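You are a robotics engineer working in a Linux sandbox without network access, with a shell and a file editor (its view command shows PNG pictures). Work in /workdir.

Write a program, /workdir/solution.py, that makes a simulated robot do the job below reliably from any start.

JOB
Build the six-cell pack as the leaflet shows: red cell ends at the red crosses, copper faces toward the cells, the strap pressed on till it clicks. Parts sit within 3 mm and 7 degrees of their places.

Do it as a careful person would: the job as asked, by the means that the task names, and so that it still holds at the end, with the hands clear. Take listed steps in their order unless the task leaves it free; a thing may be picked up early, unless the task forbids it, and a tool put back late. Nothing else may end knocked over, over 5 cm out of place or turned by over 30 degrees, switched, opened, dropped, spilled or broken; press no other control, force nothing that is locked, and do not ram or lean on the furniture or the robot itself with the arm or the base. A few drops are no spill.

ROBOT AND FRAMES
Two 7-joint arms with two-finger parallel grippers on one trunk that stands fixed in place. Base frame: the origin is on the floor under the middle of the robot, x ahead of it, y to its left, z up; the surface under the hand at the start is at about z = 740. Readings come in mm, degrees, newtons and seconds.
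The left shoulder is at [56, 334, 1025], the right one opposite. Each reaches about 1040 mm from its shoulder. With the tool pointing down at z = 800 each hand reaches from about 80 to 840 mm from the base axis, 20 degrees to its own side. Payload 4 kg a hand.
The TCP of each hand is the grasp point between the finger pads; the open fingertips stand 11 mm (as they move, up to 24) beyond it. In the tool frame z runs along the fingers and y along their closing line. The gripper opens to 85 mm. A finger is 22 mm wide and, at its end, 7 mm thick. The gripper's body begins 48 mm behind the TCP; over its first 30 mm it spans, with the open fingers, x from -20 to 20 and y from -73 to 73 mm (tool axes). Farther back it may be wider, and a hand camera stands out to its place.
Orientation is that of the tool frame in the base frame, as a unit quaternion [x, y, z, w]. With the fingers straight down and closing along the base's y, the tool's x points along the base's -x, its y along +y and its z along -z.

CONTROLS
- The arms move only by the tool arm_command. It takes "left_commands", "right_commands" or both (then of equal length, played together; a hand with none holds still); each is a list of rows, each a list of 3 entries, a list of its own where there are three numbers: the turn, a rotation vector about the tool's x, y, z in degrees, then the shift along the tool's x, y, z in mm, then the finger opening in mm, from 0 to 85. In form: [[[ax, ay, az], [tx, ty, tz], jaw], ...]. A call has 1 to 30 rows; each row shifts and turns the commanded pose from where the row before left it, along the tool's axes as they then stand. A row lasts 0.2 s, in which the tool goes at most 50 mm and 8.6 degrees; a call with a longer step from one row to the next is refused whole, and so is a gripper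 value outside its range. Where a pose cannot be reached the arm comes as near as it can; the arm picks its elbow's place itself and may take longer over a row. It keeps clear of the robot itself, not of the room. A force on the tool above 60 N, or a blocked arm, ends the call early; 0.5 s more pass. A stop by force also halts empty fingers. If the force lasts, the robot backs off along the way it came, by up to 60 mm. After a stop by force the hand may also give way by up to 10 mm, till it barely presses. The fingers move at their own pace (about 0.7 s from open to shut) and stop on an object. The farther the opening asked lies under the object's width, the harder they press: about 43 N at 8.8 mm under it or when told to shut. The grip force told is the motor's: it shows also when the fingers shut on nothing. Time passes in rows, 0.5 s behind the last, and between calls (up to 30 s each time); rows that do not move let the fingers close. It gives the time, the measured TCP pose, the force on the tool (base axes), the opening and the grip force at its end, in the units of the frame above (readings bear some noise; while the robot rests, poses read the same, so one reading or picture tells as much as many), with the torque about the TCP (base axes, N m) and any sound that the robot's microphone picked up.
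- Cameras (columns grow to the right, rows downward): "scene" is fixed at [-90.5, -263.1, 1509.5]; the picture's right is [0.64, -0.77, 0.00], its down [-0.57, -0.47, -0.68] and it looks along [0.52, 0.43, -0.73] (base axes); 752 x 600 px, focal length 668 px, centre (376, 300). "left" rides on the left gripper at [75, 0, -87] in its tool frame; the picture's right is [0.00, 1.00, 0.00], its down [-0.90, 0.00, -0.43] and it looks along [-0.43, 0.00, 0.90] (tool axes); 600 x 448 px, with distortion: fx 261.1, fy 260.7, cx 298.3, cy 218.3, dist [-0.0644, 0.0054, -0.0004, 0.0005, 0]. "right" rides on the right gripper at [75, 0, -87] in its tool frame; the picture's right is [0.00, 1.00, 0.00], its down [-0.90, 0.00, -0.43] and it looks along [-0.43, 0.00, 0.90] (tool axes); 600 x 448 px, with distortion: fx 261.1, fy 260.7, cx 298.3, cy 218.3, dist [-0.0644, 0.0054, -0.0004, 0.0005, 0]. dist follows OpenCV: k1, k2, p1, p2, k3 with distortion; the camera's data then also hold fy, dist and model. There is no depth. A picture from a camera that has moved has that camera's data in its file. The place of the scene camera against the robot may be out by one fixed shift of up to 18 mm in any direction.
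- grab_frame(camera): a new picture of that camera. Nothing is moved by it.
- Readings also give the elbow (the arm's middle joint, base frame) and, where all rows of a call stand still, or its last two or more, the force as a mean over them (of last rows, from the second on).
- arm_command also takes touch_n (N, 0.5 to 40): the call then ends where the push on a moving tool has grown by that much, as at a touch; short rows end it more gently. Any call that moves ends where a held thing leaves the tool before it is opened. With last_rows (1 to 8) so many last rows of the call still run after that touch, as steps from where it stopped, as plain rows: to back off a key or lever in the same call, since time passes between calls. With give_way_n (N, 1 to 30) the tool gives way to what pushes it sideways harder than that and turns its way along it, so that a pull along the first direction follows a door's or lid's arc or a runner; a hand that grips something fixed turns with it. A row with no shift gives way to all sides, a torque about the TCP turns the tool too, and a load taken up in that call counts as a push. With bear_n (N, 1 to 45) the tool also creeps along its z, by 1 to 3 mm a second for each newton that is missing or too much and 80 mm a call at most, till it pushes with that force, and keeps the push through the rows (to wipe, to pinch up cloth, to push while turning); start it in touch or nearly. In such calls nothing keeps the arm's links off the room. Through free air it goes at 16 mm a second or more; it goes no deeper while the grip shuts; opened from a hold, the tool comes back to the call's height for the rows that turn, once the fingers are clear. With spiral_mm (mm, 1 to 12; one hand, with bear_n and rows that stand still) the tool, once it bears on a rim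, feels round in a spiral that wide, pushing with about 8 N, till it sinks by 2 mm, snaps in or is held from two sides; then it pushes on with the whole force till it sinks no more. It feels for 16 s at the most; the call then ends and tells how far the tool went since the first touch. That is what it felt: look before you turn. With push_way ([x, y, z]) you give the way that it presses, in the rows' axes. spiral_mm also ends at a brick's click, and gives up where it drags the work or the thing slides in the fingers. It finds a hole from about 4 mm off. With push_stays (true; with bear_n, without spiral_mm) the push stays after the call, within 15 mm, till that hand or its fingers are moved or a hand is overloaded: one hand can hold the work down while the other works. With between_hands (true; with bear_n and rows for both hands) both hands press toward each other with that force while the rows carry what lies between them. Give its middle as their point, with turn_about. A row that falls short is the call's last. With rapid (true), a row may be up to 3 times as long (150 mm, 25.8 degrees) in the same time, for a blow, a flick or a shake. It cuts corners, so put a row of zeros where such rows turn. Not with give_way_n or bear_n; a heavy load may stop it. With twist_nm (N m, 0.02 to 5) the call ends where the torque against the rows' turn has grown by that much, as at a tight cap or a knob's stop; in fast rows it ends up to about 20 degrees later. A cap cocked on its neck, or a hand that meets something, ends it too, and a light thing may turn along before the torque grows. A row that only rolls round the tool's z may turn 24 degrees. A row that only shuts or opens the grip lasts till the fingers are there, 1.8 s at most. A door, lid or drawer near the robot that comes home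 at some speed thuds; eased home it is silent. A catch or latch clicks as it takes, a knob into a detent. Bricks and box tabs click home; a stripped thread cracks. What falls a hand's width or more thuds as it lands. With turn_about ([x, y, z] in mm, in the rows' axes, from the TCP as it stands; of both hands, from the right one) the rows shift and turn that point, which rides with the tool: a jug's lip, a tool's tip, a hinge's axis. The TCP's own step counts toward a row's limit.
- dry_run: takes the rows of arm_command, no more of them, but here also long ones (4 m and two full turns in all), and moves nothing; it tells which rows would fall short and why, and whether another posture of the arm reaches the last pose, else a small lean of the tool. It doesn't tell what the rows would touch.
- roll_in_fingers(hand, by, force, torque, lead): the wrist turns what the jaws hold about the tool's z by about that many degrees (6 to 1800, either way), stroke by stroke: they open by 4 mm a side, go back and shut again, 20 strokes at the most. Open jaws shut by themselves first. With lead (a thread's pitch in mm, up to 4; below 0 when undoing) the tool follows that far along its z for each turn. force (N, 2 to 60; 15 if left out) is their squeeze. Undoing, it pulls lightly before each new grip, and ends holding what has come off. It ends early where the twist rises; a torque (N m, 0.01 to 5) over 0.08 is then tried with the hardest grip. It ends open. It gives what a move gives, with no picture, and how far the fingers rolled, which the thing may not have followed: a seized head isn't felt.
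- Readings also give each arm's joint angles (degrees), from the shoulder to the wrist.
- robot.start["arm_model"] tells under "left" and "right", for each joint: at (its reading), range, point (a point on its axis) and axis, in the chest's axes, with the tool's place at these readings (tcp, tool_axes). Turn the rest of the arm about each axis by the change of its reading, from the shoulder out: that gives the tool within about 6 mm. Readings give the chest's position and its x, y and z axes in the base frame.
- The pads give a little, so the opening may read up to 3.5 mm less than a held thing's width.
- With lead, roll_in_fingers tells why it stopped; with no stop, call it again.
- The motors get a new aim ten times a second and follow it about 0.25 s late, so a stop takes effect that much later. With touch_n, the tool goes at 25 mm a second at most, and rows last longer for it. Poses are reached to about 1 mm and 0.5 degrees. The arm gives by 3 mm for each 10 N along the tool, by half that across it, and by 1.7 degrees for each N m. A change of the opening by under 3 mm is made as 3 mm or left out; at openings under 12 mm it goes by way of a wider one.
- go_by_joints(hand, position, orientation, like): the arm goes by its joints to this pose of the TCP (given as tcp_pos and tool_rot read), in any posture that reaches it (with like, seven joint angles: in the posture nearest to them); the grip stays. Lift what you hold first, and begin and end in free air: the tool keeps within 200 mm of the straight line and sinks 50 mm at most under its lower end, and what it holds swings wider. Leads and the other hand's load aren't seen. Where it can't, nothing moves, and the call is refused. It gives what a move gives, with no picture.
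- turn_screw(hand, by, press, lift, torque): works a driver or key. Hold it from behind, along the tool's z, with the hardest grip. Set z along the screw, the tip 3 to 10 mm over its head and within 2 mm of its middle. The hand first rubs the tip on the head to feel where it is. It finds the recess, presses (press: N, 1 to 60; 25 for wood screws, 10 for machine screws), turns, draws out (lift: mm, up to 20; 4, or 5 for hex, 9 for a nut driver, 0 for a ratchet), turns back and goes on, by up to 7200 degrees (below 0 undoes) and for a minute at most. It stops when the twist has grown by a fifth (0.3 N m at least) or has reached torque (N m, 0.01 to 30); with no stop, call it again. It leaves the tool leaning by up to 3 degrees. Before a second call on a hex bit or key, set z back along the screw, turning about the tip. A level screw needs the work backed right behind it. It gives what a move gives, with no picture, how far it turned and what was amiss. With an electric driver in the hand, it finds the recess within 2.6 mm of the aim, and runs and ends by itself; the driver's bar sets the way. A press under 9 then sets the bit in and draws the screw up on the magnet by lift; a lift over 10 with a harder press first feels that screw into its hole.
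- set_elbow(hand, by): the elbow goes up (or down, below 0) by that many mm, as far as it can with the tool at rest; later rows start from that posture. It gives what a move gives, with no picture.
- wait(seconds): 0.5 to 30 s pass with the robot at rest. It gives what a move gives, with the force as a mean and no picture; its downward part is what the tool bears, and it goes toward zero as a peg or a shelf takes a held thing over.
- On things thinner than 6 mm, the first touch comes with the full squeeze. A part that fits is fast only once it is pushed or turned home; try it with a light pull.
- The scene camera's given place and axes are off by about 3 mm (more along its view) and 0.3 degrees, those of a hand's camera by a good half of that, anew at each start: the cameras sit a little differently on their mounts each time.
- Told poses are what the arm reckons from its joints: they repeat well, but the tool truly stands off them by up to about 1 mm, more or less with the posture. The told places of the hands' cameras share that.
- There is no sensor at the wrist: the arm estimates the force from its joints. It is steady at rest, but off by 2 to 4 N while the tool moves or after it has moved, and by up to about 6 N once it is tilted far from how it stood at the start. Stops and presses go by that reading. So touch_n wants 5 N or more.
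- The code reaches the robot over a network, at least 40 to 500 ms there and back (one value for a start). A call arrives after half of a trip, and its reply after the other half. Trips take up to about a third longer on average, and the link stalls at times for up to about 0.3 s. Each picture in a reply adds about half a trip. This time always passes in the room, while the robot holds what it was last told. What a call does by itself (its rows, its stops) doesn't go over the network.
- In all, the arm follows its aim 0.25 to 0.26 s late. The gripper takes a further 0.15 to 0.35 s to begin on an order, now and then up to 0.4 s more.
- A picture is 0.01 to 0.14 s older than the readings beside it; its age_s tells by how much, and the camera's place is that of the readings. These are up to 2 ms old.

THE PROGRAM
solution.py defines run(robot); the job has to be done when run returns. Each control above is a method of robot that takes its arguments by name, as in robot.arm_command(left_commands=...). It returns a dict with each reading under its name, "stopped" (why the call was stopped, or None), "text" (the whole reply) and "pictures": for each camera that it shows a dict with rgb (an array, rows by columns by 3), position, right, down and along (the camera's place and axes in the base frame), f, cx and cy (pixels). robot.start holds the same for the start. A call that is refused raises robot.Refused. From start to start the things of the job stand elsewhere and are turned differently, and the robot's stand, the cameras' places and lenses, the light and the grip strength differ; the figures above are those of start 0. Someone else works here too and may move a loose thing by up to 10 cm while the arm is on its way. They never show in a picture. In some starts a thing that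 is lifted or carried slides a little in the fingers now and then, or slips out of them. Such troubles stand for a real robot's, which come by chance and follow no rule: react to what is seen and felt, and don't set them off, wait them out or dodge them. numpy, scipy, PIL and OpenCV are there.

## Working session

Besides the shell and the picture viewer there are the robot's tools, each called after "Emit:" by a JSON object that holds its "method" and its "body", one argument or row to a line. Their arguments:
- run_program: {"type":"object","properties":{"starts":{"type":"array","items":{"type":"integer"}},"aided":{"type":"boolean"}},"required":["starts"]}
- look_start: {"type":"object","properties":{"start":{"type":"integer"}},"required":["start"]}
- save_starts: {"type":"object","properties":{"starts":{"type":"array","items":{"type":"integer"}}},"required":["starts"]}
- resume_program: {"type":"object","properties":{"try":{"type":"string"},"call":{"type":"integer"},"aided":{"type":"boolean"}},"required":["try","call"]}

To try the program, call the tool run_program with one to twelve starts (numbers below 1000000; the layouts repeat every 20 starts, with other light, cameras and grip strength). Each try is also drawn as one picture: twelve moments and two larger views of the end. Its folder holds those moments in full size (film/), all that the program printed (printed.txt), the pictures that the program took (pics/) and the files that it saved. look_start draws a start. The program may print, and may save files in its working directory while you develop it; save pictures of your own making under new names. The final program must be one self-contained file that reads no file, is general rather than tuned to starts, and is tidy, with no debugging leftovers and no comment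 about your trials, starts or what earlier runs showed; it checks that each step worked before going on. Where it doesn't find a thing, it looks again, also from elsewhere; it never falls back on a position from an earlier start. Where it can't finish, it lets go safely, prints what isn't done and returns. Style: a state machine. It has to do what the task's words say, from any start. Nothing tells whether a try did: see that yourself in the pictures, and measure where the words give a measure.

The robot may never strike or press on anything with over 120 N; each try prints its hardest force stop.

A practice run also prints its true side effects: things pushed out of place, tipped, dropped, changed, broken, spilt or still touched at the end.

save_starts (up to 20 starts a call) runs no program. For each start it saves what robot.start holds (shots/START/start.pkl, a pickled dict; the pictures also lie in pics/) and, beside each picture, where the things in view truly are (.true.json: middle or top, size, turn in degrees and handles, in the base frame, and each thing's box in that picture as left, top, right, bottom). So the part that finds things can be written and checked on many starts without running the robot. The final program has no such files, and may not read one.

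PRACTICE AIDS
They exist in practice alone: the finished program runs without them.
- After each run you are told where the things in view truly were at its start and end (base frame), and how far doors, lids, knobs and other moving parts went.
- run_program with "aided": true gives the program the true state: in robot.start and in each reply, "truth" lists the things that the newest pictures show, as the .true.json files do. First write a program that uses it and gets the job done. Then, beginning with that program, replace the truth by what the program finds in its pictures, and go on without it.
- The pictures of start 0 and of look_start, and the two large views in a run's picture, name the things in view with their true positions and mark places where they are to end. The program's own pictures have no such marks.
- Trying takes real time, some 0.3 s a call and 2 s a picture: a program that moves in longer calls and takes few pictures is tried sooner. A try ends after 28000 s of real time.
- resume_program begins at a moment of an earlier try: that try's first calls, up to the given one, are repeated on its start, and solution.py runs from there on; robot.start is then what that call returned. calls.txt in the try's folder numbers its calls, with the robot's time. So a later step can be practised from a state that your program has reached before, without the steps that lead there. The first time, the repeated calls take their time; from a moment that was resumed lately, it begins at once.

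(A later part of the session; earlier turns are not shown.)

```bash
cd /workdir; cat src/a_geom.py src/b_shapes.py src/c_view.py
```

```text
"""Builds the six-cell pack: cells, links, terminals, strap.

Lengths are in mm, angles in degrees, poses are 4 x 4 matrices in the base frame.
"""
import copy
import itertools
import math
from dataclasses import dataclass, replace
from functools import lru_cache

import cv2
import numpy as np
from scipy import ndimage
from scipy.spatial import ConvexHull
from scipy.spatial.transform import Rotation

TABLE_Z = 740.0
BOARD_HEIGHT = 8.0
BENCH = (170.0, 790.0, -500.0, 500.0)      # x and y range in which parts are looked for


# ---------------------------------------------------------------- poses

def shift(x=0.0, y=0.0, z=0.0):
    pose = np.eye(4)
    pose[:3, 3] = x, y, z
    return pose


def turn(x=0.0, y=0.0, z=0.0):
    """The pose of a rotation vector."""
    pose = np.eye(4)
    pose[:3, :3] = cv2.Rodrigues(np.radians([float(x), float(y), float(z)]))[0]
    return pose


def inverse(pose):
    back = np.eye(4)
    back[:3, :3] = pose[:3, :3].T
    back[:3, 3] = -pose[:3, 3] @ pose[:3, :3]
    return back


def carry(pose, points):
    return np.asarray(points, float) @ pose[:3, :3].T + pose[:3, 3]


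def rotation_vector(pose):
    sines = np.array([pose[2, 1] - pose[1, 2], pose[0, 2] - pose[2, 0], pose[1, 0] - pose[0, 1]]) / 2
    angle = math.atan2(np.linalg.norm(sines), (np.trace(pose[:3, :3]) - 1) / 2)
    if angle > 3.0:
        return np.degrees(Rotation.from_matrix(pose[:3, :3]).as_rotvec())
    return np.degrees(sines) / np.sinc(angle / math.pi)


def twist_of(pose):
    return np.concatenate([pose[:3, 3], rotation_vector(pose)])


def nudge(step):
    """The pose of a shift (first three numbers) and a turn (last three)."""
    return shift(*step[:3]) @ turn(*step[3:])


def heading(vector):
    return math.degrees(math.atan2(vector[1], vector[0]))


def wrap(angle):
    return (angle + 180.0) % 360.0 - 180.0


def unit(vectors):
    vectors = np.asarray(vectors, float)
    return vectors / np.maximum(np.linalg.norm(vectors, axis=-1, keepdims=True), 1e-9)


def angle_between(a, b):
    return math.degrees(math.acos(np.clip(np.dot(a, b), -1.0, 1.0)))


def fingers_down(x, y, z, yaw=0.0):
    """A tool pose; at yaw 0 the jaws close along y and the camera is on the robot's side."""
    return shift(x, y, z) @ turn(z=yaw) @ np.diag([-1.0, 1.0, -1.0, 1.0])


def at_height(pose, z):
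    return shift(z=z - pose[2, 3]) @ pose


# ---------------------------------------------------------------- shapes

class Solid:
    """A convex body, given by its corners."""

    def __init__(self, corners):
        self.corners = np.array(corners, float)
        planes = np.unique(np.round(ConvexHull(self.corners).equations, 4) + 0.0, axis=0)
        self.normals, self.offsets = planes[:, :3], planes[:, 3]

    def distance(self, points):
        """Negative inside; outside, never more than the true distance."""
        return (points @ self.normals.T + self.offsets).max(axis=1)

    def hides(self, points, eye):
        near = points @ self.normals.T + self.offsets
        slope = (self.normals @ eye + self.offsets) - near
        share = -near / np.where(np.abs(slope) < 1e-9, 1e-9, slope)
        enters = np.where(slope < 0, share, 0.0).max(axis=1)
        leaves = np.where(slope < 0, 1.0, share).min(axis=1)
        return np.maximum(enters, 0.0) < np.minimum(leaves, 1.0)

    def grid(self, spacing, inset):
        low, high = self.corners.min(axis=0) + inset, self.corners.max(axis=0) - inset
        axes = [np.linspace(a, b, 1 + math.ceil((b - a) / spacing)) for a, b in zip(low, high)]
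        return np.stack(np.meshgrid(*axes), axis=-1).reshape(-1, 3)

    def skin(self, spacing):
        """Points all over the surface."""
        points = self.grid(spacing, 0.0)
        depth = self.distance(points)
        return points[(depth < 0.4) & (depth > -0.6 * spacing)]

    def core(self, spacing):
        """Points all through the inside."""
        points = self.grid(spacing, 1.2)
        return points[self.distance(points) < -1.0]


def block(xs, ys, zs):
    return Solid(list(itertools.product(xs, ys, zs)))


def sides(polygon):
    return zip(polygon, np.roll(polygon, -1, axis=0))


def circle(radius, count):
    angles = (np.arange(count) + 0.5) * 2 * math.pi / count
    return radius * np.c_[np.cos(angles), np.sin(angles)]


def rectangle(x0, x1, y0, y1):
    return np.array([[x0, y0], [x1, y0], [x1, y1], [x0, y1]], float)


class Shape:
    """Solids, those of them that make the outline (hull), and samples of the edges that can show.

    An outline edge shows where it lies on the silhouette; a mark's edge lies in a surface and
    has a fixed outward direction. Each sample names the colour on its inner side.
    """

    def __init__(self, name, colour, spacing, rounding):
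        self.name, self.colour, self.spacing, self.rounding = name, colour, spacing, rounding
        self.solids, self.hull, self.samples = [], [], []

    def edge(self, a, b, colour, radius=0.0, outward=(0, 0, 0), normal=(0, 0, 0)):
        length = np.linalg.norm(b - a)
        count = max(1, round((length - 2.0) / self.spacing))
        for along in length / 2 + (np.arange(count) - (count - 1) / 2) * self.spacing:
            self.samples.append((a + unit(b - a) * along, unit(b - a), radius, outward, normal, colour))

    def prism(self, polygon, z0, z1, outline=True):
        self.solids.append(Solid([(*corner, z) for corner in polygon for z in (z0, z1)]))
        if outline:
            self.hull.append(self.solids[-1])
            r = self.rounding
            inner = polygon - r * np.sign(polygon - polygon.mean(axis=0))
            for a, b in sides(inner):
                for start, end in (((*a, z0 + r), (*b, z0 + r)), ((*a, z1 - r), (*b, z1 - r)),
                                   ((*a, z0 + r), (*a, z1 - r))):
                    self.edge(np.array(start), np.array(end), self.colour, r)

    def rod(self, frame, radius, z0, z1, outline=False):
        """A cylinder about the frame's z axis."""
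        self.solids.append(Solid(carry(frame, [(*p, z) for p in circle(radius, 16) for z in (z0, z1)])))
        if outline:
            self.hull.append(self.solids[-1])
            r = self.rounding
            self.edge(*carry(frame, [(0, 0, z0), (0, 0, z1)]), self.colour, radius)
            for z in (z0 + r, z1 - r):
                for a, b in sides(carry(frame, [(*p, z) for p in circle(radius - 0.8 * r, 20)])):
                    self.edge(a, b, self.colour, r)

    def mark(self, polygon, z, colour, hole=False):
        """A patch on a surface that faces up; its corners run counter-clockwise."""
        for a, b in sides(np.c_[polygon, np.full(len(polygon), z)]):
            outward = np.cross(unit(b - a), (0, 0, -1 if hole else 1))
            self.edge(a, b, colour, 0.0, outward, (0, 0, 1))

    def patches(self, colour, spots, normals):
        """Places whose colour tells the shape from itself turned half round its z axis."""
        self.spot_colour, self.spots = colour, np.array(spots, float)
        self.spot_normals = unit(np.broadcast_to(normals, self.spots.shape))

    def finish(self):
        self.points, self.tangents, self.radii, self.outward, self.normals, self.colours = (
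            np.array(column) for column in zip(*self.samples))
        self.corners = np.vstack([solid.corners for solid in self.solids])
        self.box = block(*zip(self.corners.min(axis=0), self.corners.max(axis=0)))
        self.centre = self.box.corners.mean(axis=0)
        self.radius = np.linalg.norm(self.corners - self.centre, axis=1).max()
        self.core = np.vstack([solid.core(4.0) for solid in self.hull])
        return self

    def hides(self, pose, points, eye):
        back = inverse(pose)
        points, eye = carry(back, points), carry(back, eye)
        hidden = self.box.hides(points, eye)
        if hidden.any():
            hidden[hidden] = np.any([solid.hides(points[hidden], eye) for solid in self.solids], axis=0)
        return hidden


# Links and terminals: x along the part, y toward the copper, z up from the foot.
HALF_THICK, BODY_HEIGHT, TAB_TOP, RING_TOP = 4.5, 23.7, 36.0, 38.0
CELL_RADIUS, CELL_HALF = 11.5, 21.5
STRAP_THICK, RIB_HALF, RIB_TOP = 6.0, 26.0, 19.0
# Cradle: y along the row of bays, the red square at -x, +y; z up from the table.
PITCH, FLOOR, RIM, SLOT_X, POST_Y, POST_SHOULDER = 26.8, 5.0, 14.6, 28.75, 92.0, 28.0
BAY_Y = [(2.5 - bay) * PITCH for bay in range(6)]
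CROSS_SIDE = [-1, 1, -1, 1, -1, 1]


def contact_shape(name, copper, half, tab, pads, ring):
    shape = Shape(name, name, 2.0, 1.0)
    shape.prism(rectangle(-half, half, -HALF_THICK, HALF_THICK), 0.0, BODY_HEIGHT)
    shape.prism(rectangle(-tab, tab, -HALF_THICK, HALF_THICK), BODY_HEIGHT - 2.0, TAB_TOP)
    for x in pads:
        shape.prism(rectangle(x - 5, x + 5, HALF_THICK - 1, HALF_THICK + 2), 7.0, 17.0, outline=False)
    if ring:
        shape.rod(np.eye(4), 3.8, TAB_TOP, RING_TOP)
    shape.patches(copper, [(x, HALF_THICK + 1, z) for x in np.linspace(9 - half, half - 9, 7) for z in (10, 12, 14)],
                  (0, 1, 0))
    return shape.finish()


def cell_shape():
    """The cell lies along x, its red end toward +x."""
    shape = Shape("cell", "cell", 2.0, 1.0)
    shape.rod(turn(y=90), CELL_RADIUS, -20.3, 20.7, outline=True)
    shape.rod(turn(y=90), 4.0, -CELL_HALF, CELL_HALF)
    around = np.c_[np.zeros(16), circle(1.0, 16)]
    shape.patches("red", CELL_RADIUS * around + (15, 0, 0), around)
    return shape.finish()


def strap_shape():
    shape = Shape("strap", "blue", 2.5, 0.5)
    end = [(102, -7), (102, 7), (98, 11), (-98, 11)]
    shape.prism(np.array(end + [(-x, -y) for x, y in end], float), 0.0, STRAP_THICK)
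    shape.prism(rectangle(-RIB_HALF, RIB_HALF, -4, 4), STRAP_THICK - 2.0, RIB_TOP)
    shape.patches("blue", [(0, 0, RIB_TOP)], (0, 0, 1))
    return shape.finish()


def cradle_shape(filled=()):
    """The cradle, with the parts of the filled seats as bodies that hide its edges."""
    shape = Shape("cradle", "grey", 2.5, 0.5)
    end = 3 * PITCH + 1.8
    shape.prism(rectangle(-36.8, 36.8, -102, 102), 0.0, FLOOR)
    for side in (-1, 1):
        shape.prism(rectangle(*sorted((side * 34.4, side * 36.8)), -end, end), FLOOR - 2, RIM)
        shape.prism(rectangle(*sorted((side * 22.5, side * 23.7)), -end, end), FLOOR, FLOOR + 3, outline=False)
        shape.rod(shift(y=side * POST_Y), 6.0, FLOOR, POST_SHOULDER)
        shape.rod(shift(y=side * POST_Y), 3.0, POST_SHOULDER, 38.0)
        shape.mark(rectangle(-34.3, -16.3, side * 93.2 - 7, side * 93.2 + 7), FLOOR, "red" if side > 0 else "dark")
    for wall in range(7):
        y = (3 - wall) * PITCH
        shape.prism(rectangle(-24, 24, y - 1.3, y + 1.3), FLOOR, RIM + 2, outline=False)
        for side in (-1, 1):
            if wall in (0, 6) or (wall % 2 == 0) == (side > 0):
                shape.prism(rectangle(*sorted((side * 24, side * 35)), y - 1.3, y + 1.3), FLOOR, RIM,
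                            outline=False)
    arm = [(6, -1.2), (6, 1.2), (1.2, 1.2)]
    cross = np.vstack([carry(turn(z=90 * k), np.c_[arm, np.zeros(3)])[:, :2] for k in range(4)])
    for y, side in zip(BAY_Y, CROSS_SIDE):
        shape.mark(cross + (13 * side, y), FLOOR, "cross")
        shape.mark(rectangle(-1.2, 1.2, -6, 6) + (-13 * side, y), FLOOR, "minus")
    for seat in filled:
        shape.solids += [Solid(carry(seat.pose, solid.corners)) for solid in seat.shape.solids]
    shape.patches("red", [(x, y, FLOOR) for x in (-30, -25, -20) for y in (90, 93, 96)], (0, 0, 1))
    return shape.finish()


CELL, STRAP, CRADLE = cell_shape(), strap_shape(), cradle_shape()
LINK = contact_shape("link", "coppery", 25.0, 10.0, (-PITCH / 2, PITCH / 2), ring=False)
RED_TERMINAL = contact_shape("red terminal", "copper", 11.5, 7.0, (0.0,), ring=True)
BLACK_TERMINAL = contact_shape("black terminal", "coppery", 11.5, 7.0, (0.0,), ring=True)
TERMINALS = (RED_TERMINAL, BLACK_TERMINAL)
CONTACTS = (LINK,) + TERMINALS


@dataclass(eq=False)
class Part:
    shape: Shape
    pose: np.ndarray

    @property
    def centre(self):
        return carry(self.pose, self.shape.centre)


def slot(shape, side, y):
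    return Part(shape, shift(side * SLOT_X, y, FLOOR) @ turn(z=90 * side))


# The parts' places in the cradle's frame, in the leaflet's order.
SEATS = ([Part(CELL, shift(0, y, FLOOR + CELL_RADIUS) @ turn(z=90 - 90 * side)) for y, side in zip(BAY_Y, CROSS_SIDE)]
         + [slot(LINK, 1, k * PITCH) for k in (0, 2, -2)] + [slot(LINK, -1, k * PITCH) for k in (1, -1)]
         + [slot(BLACK_TERMINAL, -1, BAY_Y[-1]), slot(RED_TERMINAL, -1, BAY_Y[0]),
            Part(STRAP, shift(z=POST_SHOULDER) @ turn(z=90))])


# ---------------------------------------------------------------- the hand

OPEN = 85.0


def fingertip(width):
    """How far the fingertips stand beyond the TCP at this opening."""
    return 11.0 + 0.93 * (math.sqrt(57.15 ** 2 - (width / 2 - 4.9) ** 2) - 43.0)


def finger_solids(width):
    """Both fingers with their linkages, the two pads first, and the palm; in tool axes."""
    gap, tip = width / 2, fingertip(width)
    knuckle = (57.0 + 0.12 * width, -62.0 - 0.26 * width)

    def bar(a, b, radius):
        return [np.add(end, offset) for end in (a, b) for offset in circle(radius, 4) * 1.3]

    pieces = [(11.0, [(gap, tip), (gap + 7, tip), (gap + 9, tip - 37), (gap, tip - 37)]),
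              (14.0, [(gap, tip - 36), (gap + 9, tip - 34), (gap + 31, tip - 41), (gap + 31, tip - 53),
                      (gap, tip - 53)]),
              (19.5, bar((13, -77), (gap + 8, tip - 45), 7.0)),
              (14.0, bar((gap + 25, tip - 48), knuckle, 7.5) + [(30, -90), (gap + 8, tip - 50)])]
    solids = [Solid([(x, side * y, z) for y, z in outline for x in (-half, half)])
              for half, outline in pieces for side in (-1, 1)]
    return solids + [block((-20, 20), (-32, 32), (-92, -46))]


WRIST_SOLIDS = [block((-39, 39), (-39, 39), (-260, -92)), block((-56, -30), (-16, 16), (-119, -81)),
                block((38, 99), (-17, 17), (-125, -81)), block((30, 82), (-48, 48), (-168, -137)),
                block((-62, 62), (-62, 62), (-370, -255))]


@lru_cache(maxsize=None)
def pad_points(width):
    return np.vstack([solid.skin(3.5) for solid in finger_solids(width)[:2]])


@lru_cache(maxsize=None)
def hand_points(width):
    """Points on the whole hand at this opening, in tool axes."""
    return np.vstack([pad_points(width)] + [np.vstack([solid.skin(spacing), solid.corners])
                                            for solids, spacing in ((finger_solids(width)[2:], 7.0), (WRIST_SOLIDS, 14.0))
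                                            for solid in solids])


# ---------------------------------------------------------------- pictures

def ramp(values, zero, one):
    return np.clip((values - zero) / (one - zero), 0.0, 1.0)


def pick(image, pixels):
    """Interpolated values of an image at an array of (column, row) places."""
    flat = pixels.reshape(-1, 2).astype(np.float32)
    padded = np.vstack([flat, np.zeros((-len(flat) % 512 or 512, 2), np.float32)]).reshape(-1, 512, 2)
    values = cv2.remap(image, padded, None, cv2.INTER_LINEAR).reshape(-1, *image.shape[2:])
    return values[:len(flat)].reshape(pixels.shape[:-1] + image.shape[2:])


# Soft masks from the brightness against the table's, red over green (warm) and green over blue (golden).
COLOURS = {
    "yellow": lambda bright, warm, golden:
        ramp(golden, 0.30, 0.42) * ramp(warm, 0.40, 0.32) * ramp(warm, -0.02, 0.04),
    "copper": lambda bright, warm, golden:
        ramp(warm, 0.30, 0.38) * ramp(golden, 0.12, 0.19) * ramp(bright, 0.2, 0.35),
    "coppery": lambda bright, warm, golden:
        ramp(warm, 0.22, 0.34) * ramp(golden, 0.08, 0.17) * ramp(warm - golden, -0.18, -0.02),
    "brass": lambda bright, warm, golden:
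        ramp(warm, 0.06, 0.14) * ramp(golden, 0.15, 0.23) * ramp(bright, 0.2, 0.35),
    "red": lambda bright, warm, golden:
        ramp(warm - golden, 0.17, 0.33) * ramp(golden, 0.22, 0.14) * ramp(bright, 0.15, 0.25),
    "cross": lambda bright, warm, golden: ramp(warm - golden, 0.03, 0.3),
    "minus": lambda bright, warm, golden: ramp(cv2.GaussianBlur(bright, (0, 0), 5.0) / bright, 1.0, 1.6),
    "green": lambda bright, warm, golden: ramp(-warm, 0.08, 0.24) * ramp(golden, 0.0, 0.1),
    "blue": lambda bright, warm, golden:
        ramp(-warm - golden, 0.06, 0.26) * ramp(-golden, 0.0, 0.1) * ramp(bright, 0.15, 0.25),
    "dark": lambda bright, warm, golden: ramp(bright, 0.68, 0.34) * ramp(warm, -0.35, -0.15),
    "black": lambda bright, warm, golden:
        ramp(bright, 0.62, 0.36) * ramp(np.abs(warm) + np.abs(golden), 0.36, 0.24),
    "grey": lambda bright, warm, golden:
        ramp(np.abs(warm) + np.abs(golden), 0.22, 0.14) * ramp(bright, 0.25, 0.4),
    "wood": lambda bright, warm, golden:
        ramp(warm + golden, 0.13, 0.2) * ramp(warm, -0.03, -0.01) * ramp(warm, 0.42, 0.35)
        * ramp(golden, 0.05, 0.1) * ramp(golden, 0.38, 0.31) * ramp(bright, 0.25, 0.38),
    "paper": lambda bright, warm, golden: ramp(np.abs(warm) + np.abs(golden), 0.25, 0.17) * ramp(bright, 0.5, 0.7),
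    "brown": lambda bright, warm, golden: ramp(warm, 0.13, 0.23),
}
BLENDS = {"link": ("yellow", "copper"), "red terminal": ("red", "copper"), "black terminal": ("dark", "copper"),
          "ring": ("brass",), "cell": ("green", "red"), "pack": ("grey", "green", "red", "yellow", "copper", "black")}
DISC = cv2.getStructuringElement(cv2.MORPH_ELLIPSE, (7, 7))


class Camera:
    """What has been learnt about a hand's camera: its mounting error and its colour cast."""

    WOOD = np.array([1.0, 0.89, 0.70])

    def __init__(self):
        self.correction = np.eye(4)
        self.lever, self.casts = None, []

    def place(self, picture, tool):
        """The camera's pose, tied rigidly to the tool's, so that errors of the arm's readings cancel."""
        pose = np.eye(4)
        pose[:3, :3] = Rotation.from_matrix(np.transpose([picture[axis] for axis in ("right", "down", "along")])).as_matrix()
        if self.lever is None:
            self.lever = (picture["position"] - tool[:3, 3]) @ pose[:3, :3]
        return shift(*tool[:3, 3]) @ pose @ shift(*self.lever)

    def balance(self, rgb):
        """The picture with the table's wood at its standard hue, and the wood's brightness in it."""
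        top = rgb[:rgb.shape[0] // 2:3, ::3].reshape(-1, 3) + 0.5
        green, blue = top[:, 1] / top[:, 0], top[:, 2] / top[:, 0]
        wood = top[(np.abs(green - 0.89) < 0.09) & (np.abs(blue - 0.7) < 0.12) & (top[:, 0] > 50)]
        level = 160.0
        if len(wood) > 300:
            level = np.median(wood[:, 0])
            unclipped = wood[wood[:, 0] < 245]
            if len(self.casts) < 8 and len(unclipped) > 300:
                self.casts.append(np.median(unclipped / unclipped[:, :1], axis=0))
        cast = np.median(self.casts, axis=0) if self.casts else self.WOOD
        return rgb * (self.WOOD / cast).astype(np.float32), level


class View:
    """An undistorted picture with its camera's place and soft masks of the parts' colours."""

    BORDER = 24

    def __init__(self, camera, picture, tool, width):
        self.camera, self.tool, self.width = camera, tool, width
        self.told = camera.place(picture, tool)
        lens = np.array([[picture["f"], 0, picture["cx"]], [0, picture.get("fy", picture["f"]), picture["cy"]],
                         [0, 0, 1]], float)
        self.lens = lens + [[0, 0, self.BORDER], [0, 0, self.BORDER], [0, 0, 0]]
        rows, columns = picture["rgb"].shape[:2]
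        self.size = (columns + 2 * self.BORDER, rows + 2 * self.BORDER)
        u, v = cv2.initUndistortRectifyMap(lens, np.array(picture.get("dist", np.zeros(5)), float), None,
                                           self.lens, self.size, cv2.CV_32FC1)
        rgb, self.level = camera.balance(picture["rgb"].astype(np.float32))
        self.rgb = cv2.remap(rgb, u, v, cv2.INTER_CUBIC, borderMode=cv2.BORDER_REPLICATE)
        self.framed = (u > 1) & (v > 1) & (u < columns - 2) & (v < rows - 2)
        self.masks, self.wobble = {}, np.eye(4)
        red, green, blue = cv2.split(np.maximum(cv2.GaussianBlur(self.rgb, (0, 0), 0.7), 0.0))
        value = np.maximum(np.maximum(red, green), blue) + 4.0
        self.tints = value / np.float32(self.level), (red - green) / value, (green - blue) / value
        self.mask_hand()

    @property
    def pose(self):
        return self.told @ self.camera.correction @ self.wobble

    @property
    def eye(self):
        return self.pose[:3, 3]

    def project(self, points):
        local = carry(inverse(self.pose), points)
        return (local @ self.lens.T)[..., :2] / np.maximum(local[..., 2:], 5.0)

    def silhouette(self, solids, pose):
        image = np.zeros(self.size[::-1], np.uint8)
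        for solid in solids:
            fill_hull(image, self.project(carry(pose, solid.corners)))
        return image

    def mask_hand(self):
        """Sets the mask of the pixels that show the room: inside the frame and not the hand."""
        hand = self.silhouette(finger_solids(self.width), self.tool)
        near = cv2.dilate(hand, np.ones((19, 19), np.uint8)) > 0
        hand = cv2.dilate(hand, np.ones((3, 3), np.uint8)) > 0
        hand |= near & ndimage.binary_dilation(self.mask("black") > 0.5) & self.beside_hand(hand)
        self.clear = (self.framed & ~hand).astype(np.float32)

    def beside_hand(self, hand):
        """Pixels where the hand's true outline may reach: all but those at the fingertips."""
        tips = self.project(carry(self.tool, [(0, 0, fingertip(self.width) - 22.0)]))[0]
        return (np.arange(self.size[1]) > tips[1])[:, None] | (self.width > OPEN - 5)

    def mask(self, colour):
        if colour not in self.masks:
            self.masks[colour] = cv2.convertScaleAbs(self.classify(colour), alpha=255.0)
        return self.masks[colour] / np.float32(255.0)

    def classify(self, colour):
        if colour in BLENDS:
            blend = np.max([self.mask(name) for name in BLENDS[colour]], axis=0)
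            return cv2.morphologyEx(blend, cv2.MORPH_CLOSE, DISC)
        return COLOURS[colour](*self.tints)

    def onto_plane(self, image, z, corner, cell, size):
        """The image laid on a level grid: row i, column j lies at corner + cell * (i, j)."""
        grid = np.array([[0, cell, corner[0]], [cell, 0, corner[1]], [0, 0, z], [0, 0, 1]], float)
        homography = self.lens @ (inverse(self.pose) @ grid)[:3]
        return cv2.warpPerspective(image, homography, size[::-1], flags=cv2.INTER_LINEAR | cv2.WARP_INVERSE_MAP)


def fill_hull(image, pixels):
    hull = cv2.convexHull(np.round(np.clip(pixels, -4000, 4000) * 16).astype(np.int32))
    cv2.fillConvexPoly(image, hull, 1, cv2.LINE_8, 4)
```

```bash
cd /workdir; cat src/g_arm.py src/h_plan.py
```

```text
# ---------------------------------------------------------------- arms

class Trouble(Exception):
    """A step did not work; the state machine looks again and goes on from what it sees."""


class Arm:
    """One arm: where it can go with its elbow up, and straight moves of its tool."""

    ROW_MM, ROW_DEGREES, ROWS_PER_CALL = 40.0, 7.5, 30
    ROLL_LIMIT, TOUCH = 170.0, 7.0

    def __init__(self, robot, readings, name):
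        self.robot, self.readings, self.name = robot, readings, name
        model = robot.start["arm_model"][name]
        joints = np.array(model["point"], float)
        self.shoulder = robot.start["chest position"] + joints[1] @ np.array(robot.start["chest axes"])
        self.upper = np.linalg.norm(joints[3] - joints[1])
        self.fore = np.linalg.norm(joints[5] - joints[3])
        self.hand = np.linalg.norm(model["tcp"] - joints[5])
        self.mirror = np.sign(model["axis"][0][2])
        self.side = np.sign(self.shoulder[1])
        self.jaw, self.held_width = OPEN, None
        self.camera = Camera()
        self.aim, self.heard = self.pose, ""

    def reading(self, name):
        return self.readings[f"{self.name}_{name}"]

    @property
    def pose(self):
        pose = shift(*self.reading("tcp_pos"))
        pose[:3, :3] = Rotation.from_quat(self.reading("tool_rot")).as_matrix()
        return pose

    @property
    def width(self):
        return self.reading("gripper_width")

    def posture(self, pose):
        """(elbow place, wrist roll) for a tool pose, or None where it is not well in reach."""
        axis = pose[:3, 2]
        wrist = pose[:3, 3] - self.hand * axis
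        span = wrist - self.shoulder
        reach, level = np.linalg.norm(span), math.hypot(span[0], span[1])
        if not 262.0 < reach < self.upper + self.fore - 14.0 or level < 190.0 or span[0] < 60.0:
            return None
        rise = math.atan2(span[2], level) + math.acos(
            (self.upper ** 2 + reach ** 2 - self.fore ** 2) / (2 * self.upper * reach))
        outward = np.array([span[0] / level, span[1] / level, 0.0])
        elbow = self.shoulder + self.upper * (math.cos(rise) * outward + [0, 0, math.sin(rise)])
        forearm = unit(wrist - elbow)
        hinge = unit(np.cross(forearm, axis))
        swivel = angle_between(hinge, [-outward[1], outward[0], 0.0])
        if not 22.0 < angle_between(forearm, axis) < 110.0 or swivel > 115.0:
            return None
        return elbow, math.degrees(math.atan2(-hinge @ pose[:3, 0], -hinge @ pose[:3, 1]))

    def reaches(self, pose):
        posture = self.posture(pose)
        return posture is not None and abs(posture[1]) < self.ROLL_LIMIT

    def strain(self, pose):
        """A cost for coming near the ends of the arm's range."""
        if not self.reaches(pose):
            return math.inf
        reach = np.linalg.norm(pose[:3, 3] - self.hand * pose[:3, 2] - self.shoulder)
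        return (12.0 * ramp(abs(self.posture(pose)[1]), 150.0, self.ROLL_LIMIT) + 12.0 * ramp(reach, 600.0, 720.0)
                + 12.0 * ramp(reach, 320.0, 260.0))

    def hub(self, pose):
        """A pose in the same direction, with the fingers down, at a height and distance that come easy."""
        outward = pose[:2, 3] - self.shoulder[:2]
        place = self.shoulder[:2] + unit(outward) * np.clip(np.linalg.norm(outward), 350.0, 470.0)
        return fingers_down(*place, max(pose[2, 3], 930.0), heading(pose[:3, 1]) - 90.0)

    def routes(self, goal):
        """Ways to the goal that the arm can follow, the lowest first: up, across and down, as legs of poses."""
        start = self.aim
        for by_hub, floor in itertools.product((False, True), TABLE_Z + np.array([0, 70, 95, 125, 165, 210, 260])):
            first, last = (at_height(pose, max(pose[2, 3], floor)) for pose in (start, goal))
            stops = [start, first] + ([self.hub(first), self.hub(last)] if by_hub else []) + [last, goal]
            for turns in (0, 1, -1):
                legs = [self.line(a, b, turns * (index == len(stops) // 2 - 1))
                        for index, (a, b) in enumerate(zip(stops, stops[1:]))]
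                if self.can_follow(start, sum(legs, []), self.roll):
                    yield legs
                    break

    def line(self, start, goal, turns=0, step=ROW_MM):
        """Poses on the straight way to goal, with so many more whole turns about the vertical."""
        change = goal[:3, :3] @ start[:3, :3].T
        yaw = math.degrees(math.atan2(change[1, 0] - change[0, 1], change[0, 0] + change[1, 1])) + 360 * turns
        lean = rotation_vector(inverse(start) @ turn(z=-yaw) @ goal)
        way = goal[:3, 3] - start[:3, 3]
        count = max(1, math.ceil(np.linalg.norm(way) / step),
                    math.ceil((abs(yaw) + np.linalg.norm(lean)) / self.ROW_DEGREES))
        poses = []
        for share in np.arange(1, count + 1) / count:
            pose = turn(z=share * yaw) @ start @ turn(*(share * lean))
            pose[:3, 3] = start[:3, 3] + share * way
            poses.append(pose)
        return poses

    def can_follow(self, start, poses, roll=None):
        """Whether the arm stays in reach and its wrist ends unwound; roll is the wrist's at start."""
        first = self.posture(start)
        if roll is None:
            if first is None:
                return False
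            roll = first[1]
        limit = max(self.ROLL_LIMIT + 4.0, abs(roll + wrap(first[1] - roll)) + 6.0 if first else 0.0)
        for pose in poses:
            posture = self.posture(pose)
            if posture is None:
                return False
            roll += wrap(posture[1] - roll)
            if abs(roll) > limit:
                return False
        return abs(roll) < self.ROLL_LIMIT + 4.0

    @property
    def roll(self):
        return -self.mirror * self.reading("joint angles")[6]

    def note(self, reply):
        """Takes in a reply's readings; gives the reason of a stop, if any.

        Rows start from the commanded pose, around which the measured one scatters: small
        differences correct the aim only in part.
        """
        self.readings.update(reply)
        self.heard += "".join(line for line in reply["text"].splitlines() if line.startswith("heard"))
        errors = np.r_[self.pose[:3, 3] - self.aim[:3, 3], rotation_vector(self.pose @ inverse(self.aim))]
        errors *= np.where(np.abs(errors) > (1.0 if reply["stopped"] else 2.5), 1.0, 0.2)
        self.aim = shift(*(self.aim[:3, 3] + errors[:3])) @ turn(*rotation_vector(turn(*errors[3:]) @ self.aim))
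        if self.held_width and self.width < self.held_width - 4.0:
            raise Trouble("the part left the fingers")
        return reply["stopped"]

    def wait(self, seconds=0.5):
        self.note(self.robot.wait(seconds=seconds))

    def follow(self, poses, rest=0, **options):
        """Runs through the poses, then stands for some rows; gives the reason of a stop, if any."""
        poses = poses + (poses[-1:] or [self.aim]) * rest
        for first in range(0, len(poses), self.ROWS_PER_CALL):
            batch = poses[first:first + self.ROWS_PER_CALL]
            steps = [inverse(a) @ b for a, b in zip([self.aim] + batch, batch)]
            rows = [[rotation_vector(step).round(4).tolist(), step[:3, 3].round(4).tolist(), self.jaw] for step in steps]
            reply = self.robot.arm_command(**{f"{self.name}_commands": rows}, **options)
            self.aim = batch[-1]
            if self.note(reply):
                return reply["stopped"]
        return None

    def move(self, goal, step=ROW_MM, rest=1, **options):
        return self.follow(self.line(self.aim, goal, step=step), rest, **options)

    def rise(self, height, step=10.0):
        return self.move(shift(z=height) @ self.aim, step)

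    def feel_to(self, goal, step=2.0):
        """Moves slowly until a touch; gives how far above the goal the tool ended."""
        if self.move(goal, step, rest=0, touch_n=self.TOUCH):
            self.wait()
        return self.pose[2, 3] - goal[2, 3]

    def set_jaw(self, width):
        self.jaw, self.held_width = float(width), None
        self.follow([], rest=1)

    def raise_elbow(self):
        posture = self.posture(self.pose)
        if posture is not None and np.linalg.norm(posture[0] - self.reading("elbow")) > 130.0:
            lack = posture[0][2] - self.reading("elbow")[2]
            try:
                self.note(self.robot.set_elbow(hand=self.name, by=float(max(lack, 20.0))))
            except self.robot.Refused:
                pass

    @property
    def wound(self):
        """Whether the shoulder has tipped over backward, where its first joint soon comes to its end."""
        swing, lift = self.reading("joint angles")[:2]
        return abs(swing) > 125.0 or lift < -15.0

    def unwind(self, pose):
        try:
            self.note(self.robot.go_by_joints(
                hand=self.name, position=pose[:3, 3].tolist(), like=self.robot.start[f"{self.name}_joint angles"],
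                orientation=Rotation.from_matrix(pose[:3, :3]).as_quat().tolist()))
        except self.robot.Refused as refusal:
            print(f"the {self.name} arm stays wound up: {refusal}")

    def look(self):
        """A picture from the hand's camera, with the arm at rest."""
        self.wait()
        picture = self.robot.grab_frame(camera=self.name)["pictures"][self.name]
        return View(self.camera, picture, self.pose, self.width)


# ---------------------------------------------------------------- grips and plans

@dataclass(eq=False)
class Grip:
    tool: np.ndarray        # the tool's pose in the part's frame
    width: float
    seats: bool             # whether the part can go into its seat when held like this

    @property
    def opening(self):
        return self.width + 15.0


def grip_pair(across, approach, tips, width, seats=False):
    """The two grips, half a turn apart, that close along across with the fingertips at tips."""
    pair = []
    for sign in (1, -1):
        tool = shift(*(np.array(tips, float) - fingertip(width) * np.array(approach)))
        tool[:3, :3] = np.array([np.cross(sign * np.array(across), approach), sign * np.array(across), approach]).T
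        pair.append(Grip(tool, width, seats))
    return pair


@lru_cache(maxsize=None)
def grips(shape):
    x, y, z = np.eye(3)
    if shape is CELL:
        return grip_pair(x, -z, (0, 0, -4.5), 2 * CELL_HALF, True) + grip_pair(y, -z, (0, 0, -6), 2 * CELL_RADIUS)
    if shape is STRAP:
        tips = (0, 0, STRAP_THICK + 1.5)
        return grip_pair(x, -z, tips, 2 * RIB_HALF, True) + grip_pair(y, -z, tips, 8.0)
    length, tab = (np.ptp(solid.corners[:, 0]) for solid in shape.hull)
    height, low, tips = shape.corners[:, 2].max(), 1.2 - HALF_THICK, (0, 0, BODY_HEIGHT + 2.0)
    found = grip_pair(x, -z, tips, tab, True) + grip_pair(y, -z, tips, 2 * HALF_THICK)
    for face in (1, -1):
        # Slanted grips on the body's ends clear the table both while the part lies and once it stands.
        for sine, cosine in ((math.sin(angle), math.cos(angle)) for angle in np.radians([35.0, 55.0, 90.0])):
            tips = (0, face * (low + 11.0 * cosine), 2.0 + 11.0 * sine)
            found += grip_pair(x, (0, -face * sine, -cosine), tips, length)
        found += grip_pair(z, -face * y, (0, face * low, height / 2), height)
        found += grip_pair(x, -face * y, (0, face * low, BODY_HEIGHT + 13.0), tab)
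    return found


@dataclass
class Move:
    """Take a part and bring it to its seat or, where there is none, to a pose on the table."""
    cost: float
    arm: Arm
    grip: Grip
    target: np.ndarray
    seat: Part = None
    part: Part = None
    tool: np.ndarray = None
    sweeps: int = 0
    given_up: bool = False


def in_cradle(part, pack):
    return np.all(np.abs(carry(inverse(pack.pose), part.centre)[:2]) < (40.0, 100.0))


class Planner:
    """Chooses the arm and the grip for one part, and a stop on the table where one grip won't do."""

    ROOM_COSTS = ((-6.0, 400.0), (-0.01, 150.0), (0.0, 70.0), (3.0, 30.0), (6.0, 10.0), (12.0, 3.0), (21.0, 0.0))
    REGRIP, CHANGE_OF_ARM = 45.0, 8.0

    def __init__(self, job, part):
        self.part, self.arms, self.active, self.failed = part, job.arms, job.active, job.failed_holds
        others = [other for other in job.loose if other is not part]
        self.terrain, self.around_pack = Terrain(job.bench, others + job.built), Terrain(job.bench, others)
        self.picks = self.holds(part.pose, in_cradle(part, job.pack))

    def holds(self, pose, inside=False):
        """For each arm and grip that can hold the part at this pose: a cost and the tool's pose."""
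        found = {}
        for grip in grips(self.part.shape):
            tool = pose @ grip.tool
            if tool[2, 2] > -0.42:
                continue
            sunk = 0.8 - self.terrain.above_ground(carry(tool, pad_points(grip.width)))
            tool = shift(z=max(sunk, 0.0)) @ tool
            strains = {arm: arm.strain(tool) + arm.strain(shift(z=55.0) @ tool) for arm in self.arms}
            if sunk > 4.0 or min(strains.values()) == math.inf:
                continue
            hand = carry(tool, hand_points(grip.opening))
            terrain = self.around_pack if inside and grip.seats else self.terrain
            room = min(terrain.room(hand), terrain.room(carry(tool, pad_points(grip.width))))
            if room < self.ROOM_COSTS[0][0] or terrain.above_ground(hand[len(pad_points(grip.opening)):]) < 6.0:
                continue
            cost = np.interp(room, *zip(*self.ROOM_COSTS)) + 8.0 * max(sunk, 0.0) + 20.0 * (1.0 + tool[2, 2])
            found.update({(arm, grip): (cost + strain, tool) for arm, strain in strains.items() if strain < math.inf})
        return found

    def stops(self):
        """Poses on free spots of the table, each with the holds that work there."""
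        shape, pose = self.part.shape, self.part.pose
        attitudes = rests(shape)[:1]
        if shape in CONTACTS and abs(pose[2, 1]) > 0.7:
            attitudes.append(shift(z=HALF_THICK + 1.0) @ turn(x=math.copysign(90.0, pose[2, 1])))
        for spot, yaw, attitude in itertools.product(self.terrain.free_spots(shape.radius + 18.0),
                                                     range(0, 360, 30), attitudes):
            rest = turn(z=yaw) @ attitude
            rest = shift(*(spot - carry(rest, shape.centre)[:2]), TABLE_Z) @ rest
            yield rest, self.holds(rest)

    def best(self, endings):
        moves = [replace(ending, part=self.part, tool=self.picks[hold][1],
                         cost=ending.cost + self.picks[hold][0] + self.CHANGE_OF_ARM * (ending.arm is not self.active)
                         + 60.0 * self.failed.count((self.part, *hold)))
                 for hold, ending in endings.items() if hold in self.picks]
        return min(moves, key=lambda move: move.cost, default=None)

    def seatings(self, seat, pack):
        endings = {}
        for half_turn in (0, 180) if seat.shape is STRAP else (0,):
            target = pack.pose @ seat.pose @ turn(z=half_turn)
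            for (arm, grip), (cost, tool) in self.holds(target, inside=True).items():
                cost += 10.0 * (tool[0, 0] > 0.5)       # the camera sees the cradle best from the near side
                if grip.seats and ((arm, grip) not in endings or cost < endings[arm, grip].cost):
                    endings[arm, grip] = Move(cost, arm, grip, target, seat)
        return endings

    def direct(self, seat, pack):
        return self.best(self.seatings(seat, pack))

    def by_stops(self, seat, pack):
        """The first move of the cheapest way to the seat, with up to two stops on the table."""
        endings, stops = self.seatings(seat, pack), list(self.stops())
        for rest, holds in stops * 2:
            onward = min((cost + endings[hold].cost for hold, (cost, _) in holds.items() if hold in endings),
                         default=math.inf)
            self.offer(endings, rest, holds, onward + self.REGRIP)
        return self.best(endings)

    def aside(self):
        """A move that just takes the part out of the way."""
        endings = {}
        for rest, holds in self.stops():
            if np.linalg.norm(carry(rest, self.part.shape.centre) - self.part.centre) > 60.0:
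                self.offer(endings, rest, holds, 0.0)
        return self.best(endings)

    @staticmethod
    def offer(endings, rest, holds, onward):
        for hold, (cost, _) in holds.items():
            if cost + onward < (endings[hold].cost if hold in endings else math.inf):
                endings[hold] = Move(cost + onward, *hold, rest)
```

```bash
cd /workdir; sed -n 1,300p src/i_job.py
```

```text
# ---------------------------------------------------------------- the job

class Job:
    """The state machine: each state is a method that gives the next state, or None at the end."""

    SURVEY = ((520, 470, 35), (560, 300, 15), (560, 130, 0), (560, -40, 0), (340, -40, 0), (340, 130, 0),
              (375, 390, 30))                                           # x, y to the arm's side, yaw
    CALIBRATION = ((25, -45, 100, 0, 0), (25, 45, 100, 0, 0), (-15, 0, 90, 0, 25), (0, 30, 105, 90, 0),
                   (0, -30, 105, -90, 0), (-50, 0, 130, 180, 0))        # from the cradle: x, y, z, yaw, lean
    SWEEPS = ((0, 0), (0, 0), (1.8, 0), (-1.8, 0), (0, 1.8), (0, -1.8), (3.5, 0), (-3.5, 0))    # around a seat
    MOST_TROUBLES, MOST_MOVES, MOST_SURVEYS = 30, 70, 6
    GOOD_MATCH = 0.62

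    def __init__(self, robot):
        self.robot, self.readings = robot, dict(robot.start)
        self.arms = [Arm(robot, self.readings, name) for name in ("right", "left")]
        self.active, self.parked, self.calibrated = None, set(), set()
        self.bench, self.pack, self.views = None, None, []
        self.loose, self.filled, self.strangers, self.failed_holds = [], [], [], []
        self.move, self.in_hand = None, None
        self.troubles = self.moves = self.surveys = 0
        self.inspected = False

    def run(self):
        state = self.survey
        while state:
            try:
                state = state()
            except (Trouble, self.robot.Refused) as trouble:
                print(f"{state.__name__}: {trouble}")
                self.troubles += 1
                if state == self.finish:
                    break
                state = self.recover if self.troubles < self.MOST_TROUBLES else self.finish
        self.report()

    # ------------------------------------------------------------ moving and looking

    @property
    def seated(self):
        return [Part(seat.shape, self.pack.pose @ seat.pose) for seat in self.filled]

    @property
    def built(self):
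        return [self.pack] + self.seated if self.pack else []

    @property
    def known(self):
        return self.loose + self.built

    @property
    def next_seat(self):
        return next((seat for seat in SEATS if seat not in self.filled), None)

    def route(self, arm, goal):
        """The lowest way to the goal that leaves room all along, else the roomiest; and its room."""
        points = hand_points(self.move.grip.width if arm.held_width else OPEN)
        obstacles = self.known
        if arm.held_width:
            points = np.vstack([points, carry(self.in_hand, np.vstack([self.move.part.shape.core,
                                                                       self.move.part.shape.corners]))])
            obstacles = [part for part in obstacles if part is not self.move.part]
        terrain = Terrain(self.bench, obstacles) if self.bench else None
        best = (None, -math.inf)
        for legs in arm.routes(goal):
            across = [legs[0][-1]] + sum(legs[1:-1], [])
            poses = [pose for a, b in zip(across, across[1:]) for pose in arm.line(a, b, step=20.0)]
            room = min((min(terrain.room(placed), terrain.above_ground(placed) - 8.0)
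                        for placed in (carry(pose, points) for pose in across[:1] + poses)), default=0) if terrain else 99
            if room > best[1]:
                best = (legs, room)
            if room >= 12.0:
                break
        return best

    def go(self, arm, goal):
        for other in self.arms:
            if other not in self.parked and (other is not arm or arm.wound):
                self.park(other)
        self.parked.discard(arm)
        self.active = arm
        self.travel(arm, goal)
        if np.abs(twist_of(inverse(goal) @ arm.pose)).max() > 4.0:
            raise Trouble(f"the {arm.name} hand fell short")
        arm.raise_elbow()

    def travel(self, arm, goal):
        legs, room = self.route(arm, goal)
        if room < -10.0:
            raise Trouble(f"no way for the {arm.name} hand")
        poses, last = [], arm.aim
        for leg in legs:
            if len(leg) > 1 or np.abs(twist_of(inverse(last) @ leg[-1])).max() > 0.05:
                poses += leg + leg[-1:]
                last = leg[-1]
        stopped = arm.follow(poses)
        if stopped:
            arm.wait(1.0)
            raise Trouble(stopped)

    def park(self, arm):
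        place = fingers_down(420, arm.side * 560, 1010, arm.side * 65)
        self.travel(arm, place)
        if arm.wound:
            arm.unwind(place)
        self.parked.add(arm)

    def can_look_from(self, arm, pose, terrain):
        return arm.reaches(pose) and (terrain is None or terrain.room(carry(pose, hand_points(OPEN))) >= 6.0)

    def look_from(self, arm, choices, least=2):
        """A view for each list of tool poses, from the first pose of it that the arm can take."""
        terrain = Terrain(self.bench, self.known) if self.bench else None
        views = []
        for poses in choices:
            pose = next((pose for pose in poses if self.can_look_from(arm, pose, terrain)), None)
            if pose is not None:
                self.go(arm, pose)
                views.append(arm.look())
        if len(views) < least:
            raise Trouble(f"the {arm.name} hand cannot get a view")
        return views

    def look_around(self, place, height=170.0, spread=85.0, behind=False):
        """Views of a place from three sides, or from all four, by the arm that suits it."""
        def poses(station):
            x, y, facing = station
            return [shift(*place[:2], TABLE_Z + height + higher) @ turn(z=facing + yaw) @ fingers_down(x, y, 0)
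                    for higher in (0, 60) for yaw in (0, 30, -30, 60, -60)]

        def merit(arm):
            return sum(any(map(arm.reaches, poses(station))) for station in stations) + 0.5 * (arm is self.active)

        stations = [(-10, -spread, 0), (-10, spread, 0), (-70, 0, 0)] + [(0, 0, 180)] * behind
        return self.look_from(max(self.arms, key=merit), map(poses, stations))

    def refit_pack(self, views, wobble=FIXED):
        """Corrects the cradle's pose; false, and nothing changed, if it is not where it was."""
        pack = replace(self.pack)
        share, count = fit(pack, copies(views), self.loose + self.seated, LEVEL, wobble=wobble)
        if share < 0.42 or count < 40:
            return False
        self.pack.pose = pack.pose
        return True

    def sits(self, seat, views):
        """Whether the views show a part in this seat, the right way round."""
        rest = [self.pack] + [part for part, other in zip(self.seated, self.filled) if other is not seat]
        part = Part(seat.shape, self.pack.pose @ seat.pose)
        views = copies(views)
        if seat.shape in TERMINALS:
            ring = carry(part.pose, np.c_[circle(2.0, 8), np.full(8, RING_TOP)])
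            in_place = np.median([pick(view.mask("ring"), view.project(ring)).mean() for view in views]) > 0.55
        else:
            several = len(views) > 1
            share, count = fit(part, views, rest, (2.0, 2.0, 1.5 if several else 0.3, 1.5, 1.5, 3.0),
                               wobble=STEADY if several else FIXED, reaches=(4, 2.5, 2.5))
            in_place = share > 0.35 and count > 6 and self.is_at(part, seat)
        return in_place and filling(part, views, rest) > 0.7 and sense(part, views, rest) > -0.3

    def is_at(self, part, seat):
        off = twist_of(inverse(shift(*seat.shape.centre)) @ inverse(self.pack.pose @ seat.pose) @ part.pose
                       @ shift(*seat.shape.centre))
        return part.shape is seat.shape and np.linalg.norm(off[:3]) < 2.5 and np.linalg.norm(off[4:]) < 7.0

    def missing(self, shape):
        return (sum(seat.shape is shape and seat not in self.filled for seat in SEATS)
                - sum(part.shape is shape for part in self.loose))

    def adopt(self, shape, views, least, area=BENCH, thorough=False):
        """Adds the best finds of this shape to the loose parts, as many as are missing."""
        def allowed(place):
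            return self.bench.slopes[self.bench.cells(place)] == 0

        finds = [part for match, part in find(shape, views, self.known, area, thorough, allowed) if match > least
                 and not any(kind is shape and np.linalg.norm(place - part.centre) < 12.0 for kind, place in self.strangers)]
        for part in finds[:self.missing(shape)]:
            seats = [seat for seat in SEATS[:-1] if seat not in self.filled and self.is_at(part, seat)]
            self.filled += seats
            self.loose += [] if seats else [part]

    # ------------------------------------------------------------ states that look

    def survey(self):
        """Looks over the whole bench with both hands."""
        self.surveys += 1
        if self.surveys > self.MOST_SURVEYS:
            return self.finish
        self.bench, self.loose, self.views, self.inspected = None, [], [], False
        aside = 20.0 * ((self.surveys - 1) % 3)
        for arm in sorted(self.arms, key=lambda arm: arm is not self.active):
            self.views += self.look_from(arm, [
                [fingers_down(x, arm.side * (y + aside), 990 - aside, arm.side * (yaw + more)) for more in (0, 20, -20)]
                for x, y, yaw in self.SURVEY])
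        return self.find_cradle

    def find_cradle(self):
        self.bench = Bench(self.views)
        finds = find(cradle_shape(self.filled), self.views, [], thorough=self.surveys > 1,
                     allowed=lambda place: self.bench.slopes[self.bench.cells(place)] == 0)
        if not finds:
            print("the cradle was not found")
            return self.survey
        self.pack = Part(CRADLE, at_height(finds[0][1].pose, TABLE_Z))
        return self.locate

    def locate(self):
        """Finds the loose parts in the survey, and maps what else stands about."""
        self.loose, self.bench = [], Bench(self.views)
        for shape in (CELL, STRAP) + CONTACTS:
            for thorough in (False, True):
                if self.missing(shape):
                    self.adopt(shape, self.views, 0.45 if thorough else 0.55, thorough=thorough)
        for view in self.views:
            self.bench.learn(view, self.known)
        return self.choose if len(self.calibrated) == len(self.arms) else self.calibrate

    def calibrate(self):
        """Finds how each camera sits on its hand from close views of the cradle's marks."""
        for arm in sorted(set(self.arms) - self.calibrated, key=lambda arm: arm is not self.active):
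            centre = shift(*self.pack.pose[:3, 3])
            views = self.look_from(arm, [[centre @ shift(x, y, z + higher) @ turn(z=yaw + more) @ turn(y=-lean)
                                          @ fingers_down(0, 0, 0) for higher in (0, 40) for more in (0, 25, -25)]
                                         for x, y, z, yaw, lean in self.CALIBRATION])
            pack = replace(self.pack)
            share, _ = fit(pack, copies(views), self.loose + self.seated, (15.0, 15.0, 0.6, 0.1, 0.1, 10.0), wobble=STEADY,
                           reaches=(9, 6, 4, 2.5, 2.5), camera=arm.camera)
            if share < 0.7:
                print("the cradle is not where it was")
                arm.camera.correction = np.eye(4)
                return self.survey
            self.pack.pose = at_height(pack.pose, TABLE_Z)
            self.calibrated.add(arm)
        return self.locate

    def choose(self):
        """Plans the next move for the first empty seat in the leaflet's order."""
        seat, self.move = self.next_seat, None
        if seat is None or self.moves >= self.MOST_MOVES:
            return self.finish
        if seat.shape is STRAP and not self.inspected:
            return self.inspect
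        planners = [Planner(self, part) for part in self.loose if part.shape is seat.shape]
        if not planners:
            print(f"a {seat.shape.name} is missing")
            return self.survey if self.inspected else self.inspect

        def rank(move):
            return move.cost + 0.02 * abs(move.part.centre[1] - move.target[1, 3]) - 100.0 * in_cradle(move.part, self.pack)

        moves = [move for planner in planners for move in [planner.direct(seat, self.pack)] if move]
        if not moves or min(move.cost for move in moves) > 90.0:
            moves = [move for planner in planners for move in [planner.by_stops(seat, self.pack)] if move]
        self.move = min(moves, key=rank, default=None)
        goal = carry(self.pack.pose, seat.centre)
        in_the_way = [part for part in self.loose if part.shape is not seat.shape
                      and in_cradle(part, self.pack) and np.linalg.norm(part.centre - goal) < part.shape.radius + 45.0]
        if self.move is None or self.move.cost > 220.0:
            in_the_way += [part for planner in planners for part in neighbours(planner.part, self.loose, 25.0)]
        for part in in_the_way:
            aside = Planner(self, part).aside()
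            if aside and aside.cost < 150.0:
                self.move = aside
                break
        if self.move is None:
            print(f"no grip suits a {seat.shape.name}")
            return self.survey
        self.moves += 1
        return self.examine

    def examine(self):
        """Looks at the part closely from two sides, the last time from right over its grip."""
        move, part = self.move, self.move.part
        ahead, across = unit(np.cross((0, 0, 1), move.tool[:3, 1])), move.tool[:3, 1] * (1, 1, 0)
        side = 1 if across @ (move.arm.pose[:3, 3] - move.tool[:3, 3]) > 0 else -1
        aside = [shift(*(way * across + forth * ahead + (0, 0, up))) @ move.tool
                 for up in (85, 125, 55) for way, forth in ((70 * side, 20), (-70 * side, 20), (0, 60), (0, -60))]
        over = [shift(*(forth * ahead + (0, 0, up))) @ move.tool for up in (60, 80, 110, 45) for forth in (-15, 0)]
        views = self.look_from(move.arm, (aside, over), least=1)
        before = replace(part)
        others = [other for other in self.known if other is not part]
        if settle(part, views, others, STEADY) < self.GOOD_MATCH:
            print(f"a {part.shape.name} is not where it was")
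            part.pose = before.pose
            return self.search
        self.level(part)
        for view in views:
            self.bench.learn(view, self.known)
        planner = Planner(self, part)
        hold = planner.picks.get((move.arm, move.grip))
        change = twist_of(inverse(before.pose) @ part.pose)
        if hold is None or np.linalg.norm(change[3:]) > 25.0 or np.linalg.norm(change[:3]) > 15.0:
            return self.choose
        move.tool = hold[1]
        return self.grasp

    @staticmethod
    def level(part):
        """Sets a part that was seen nearly upright exactly so."""
        if part.pose[2, 2] > math.cos(math.radians(4.5)):
```

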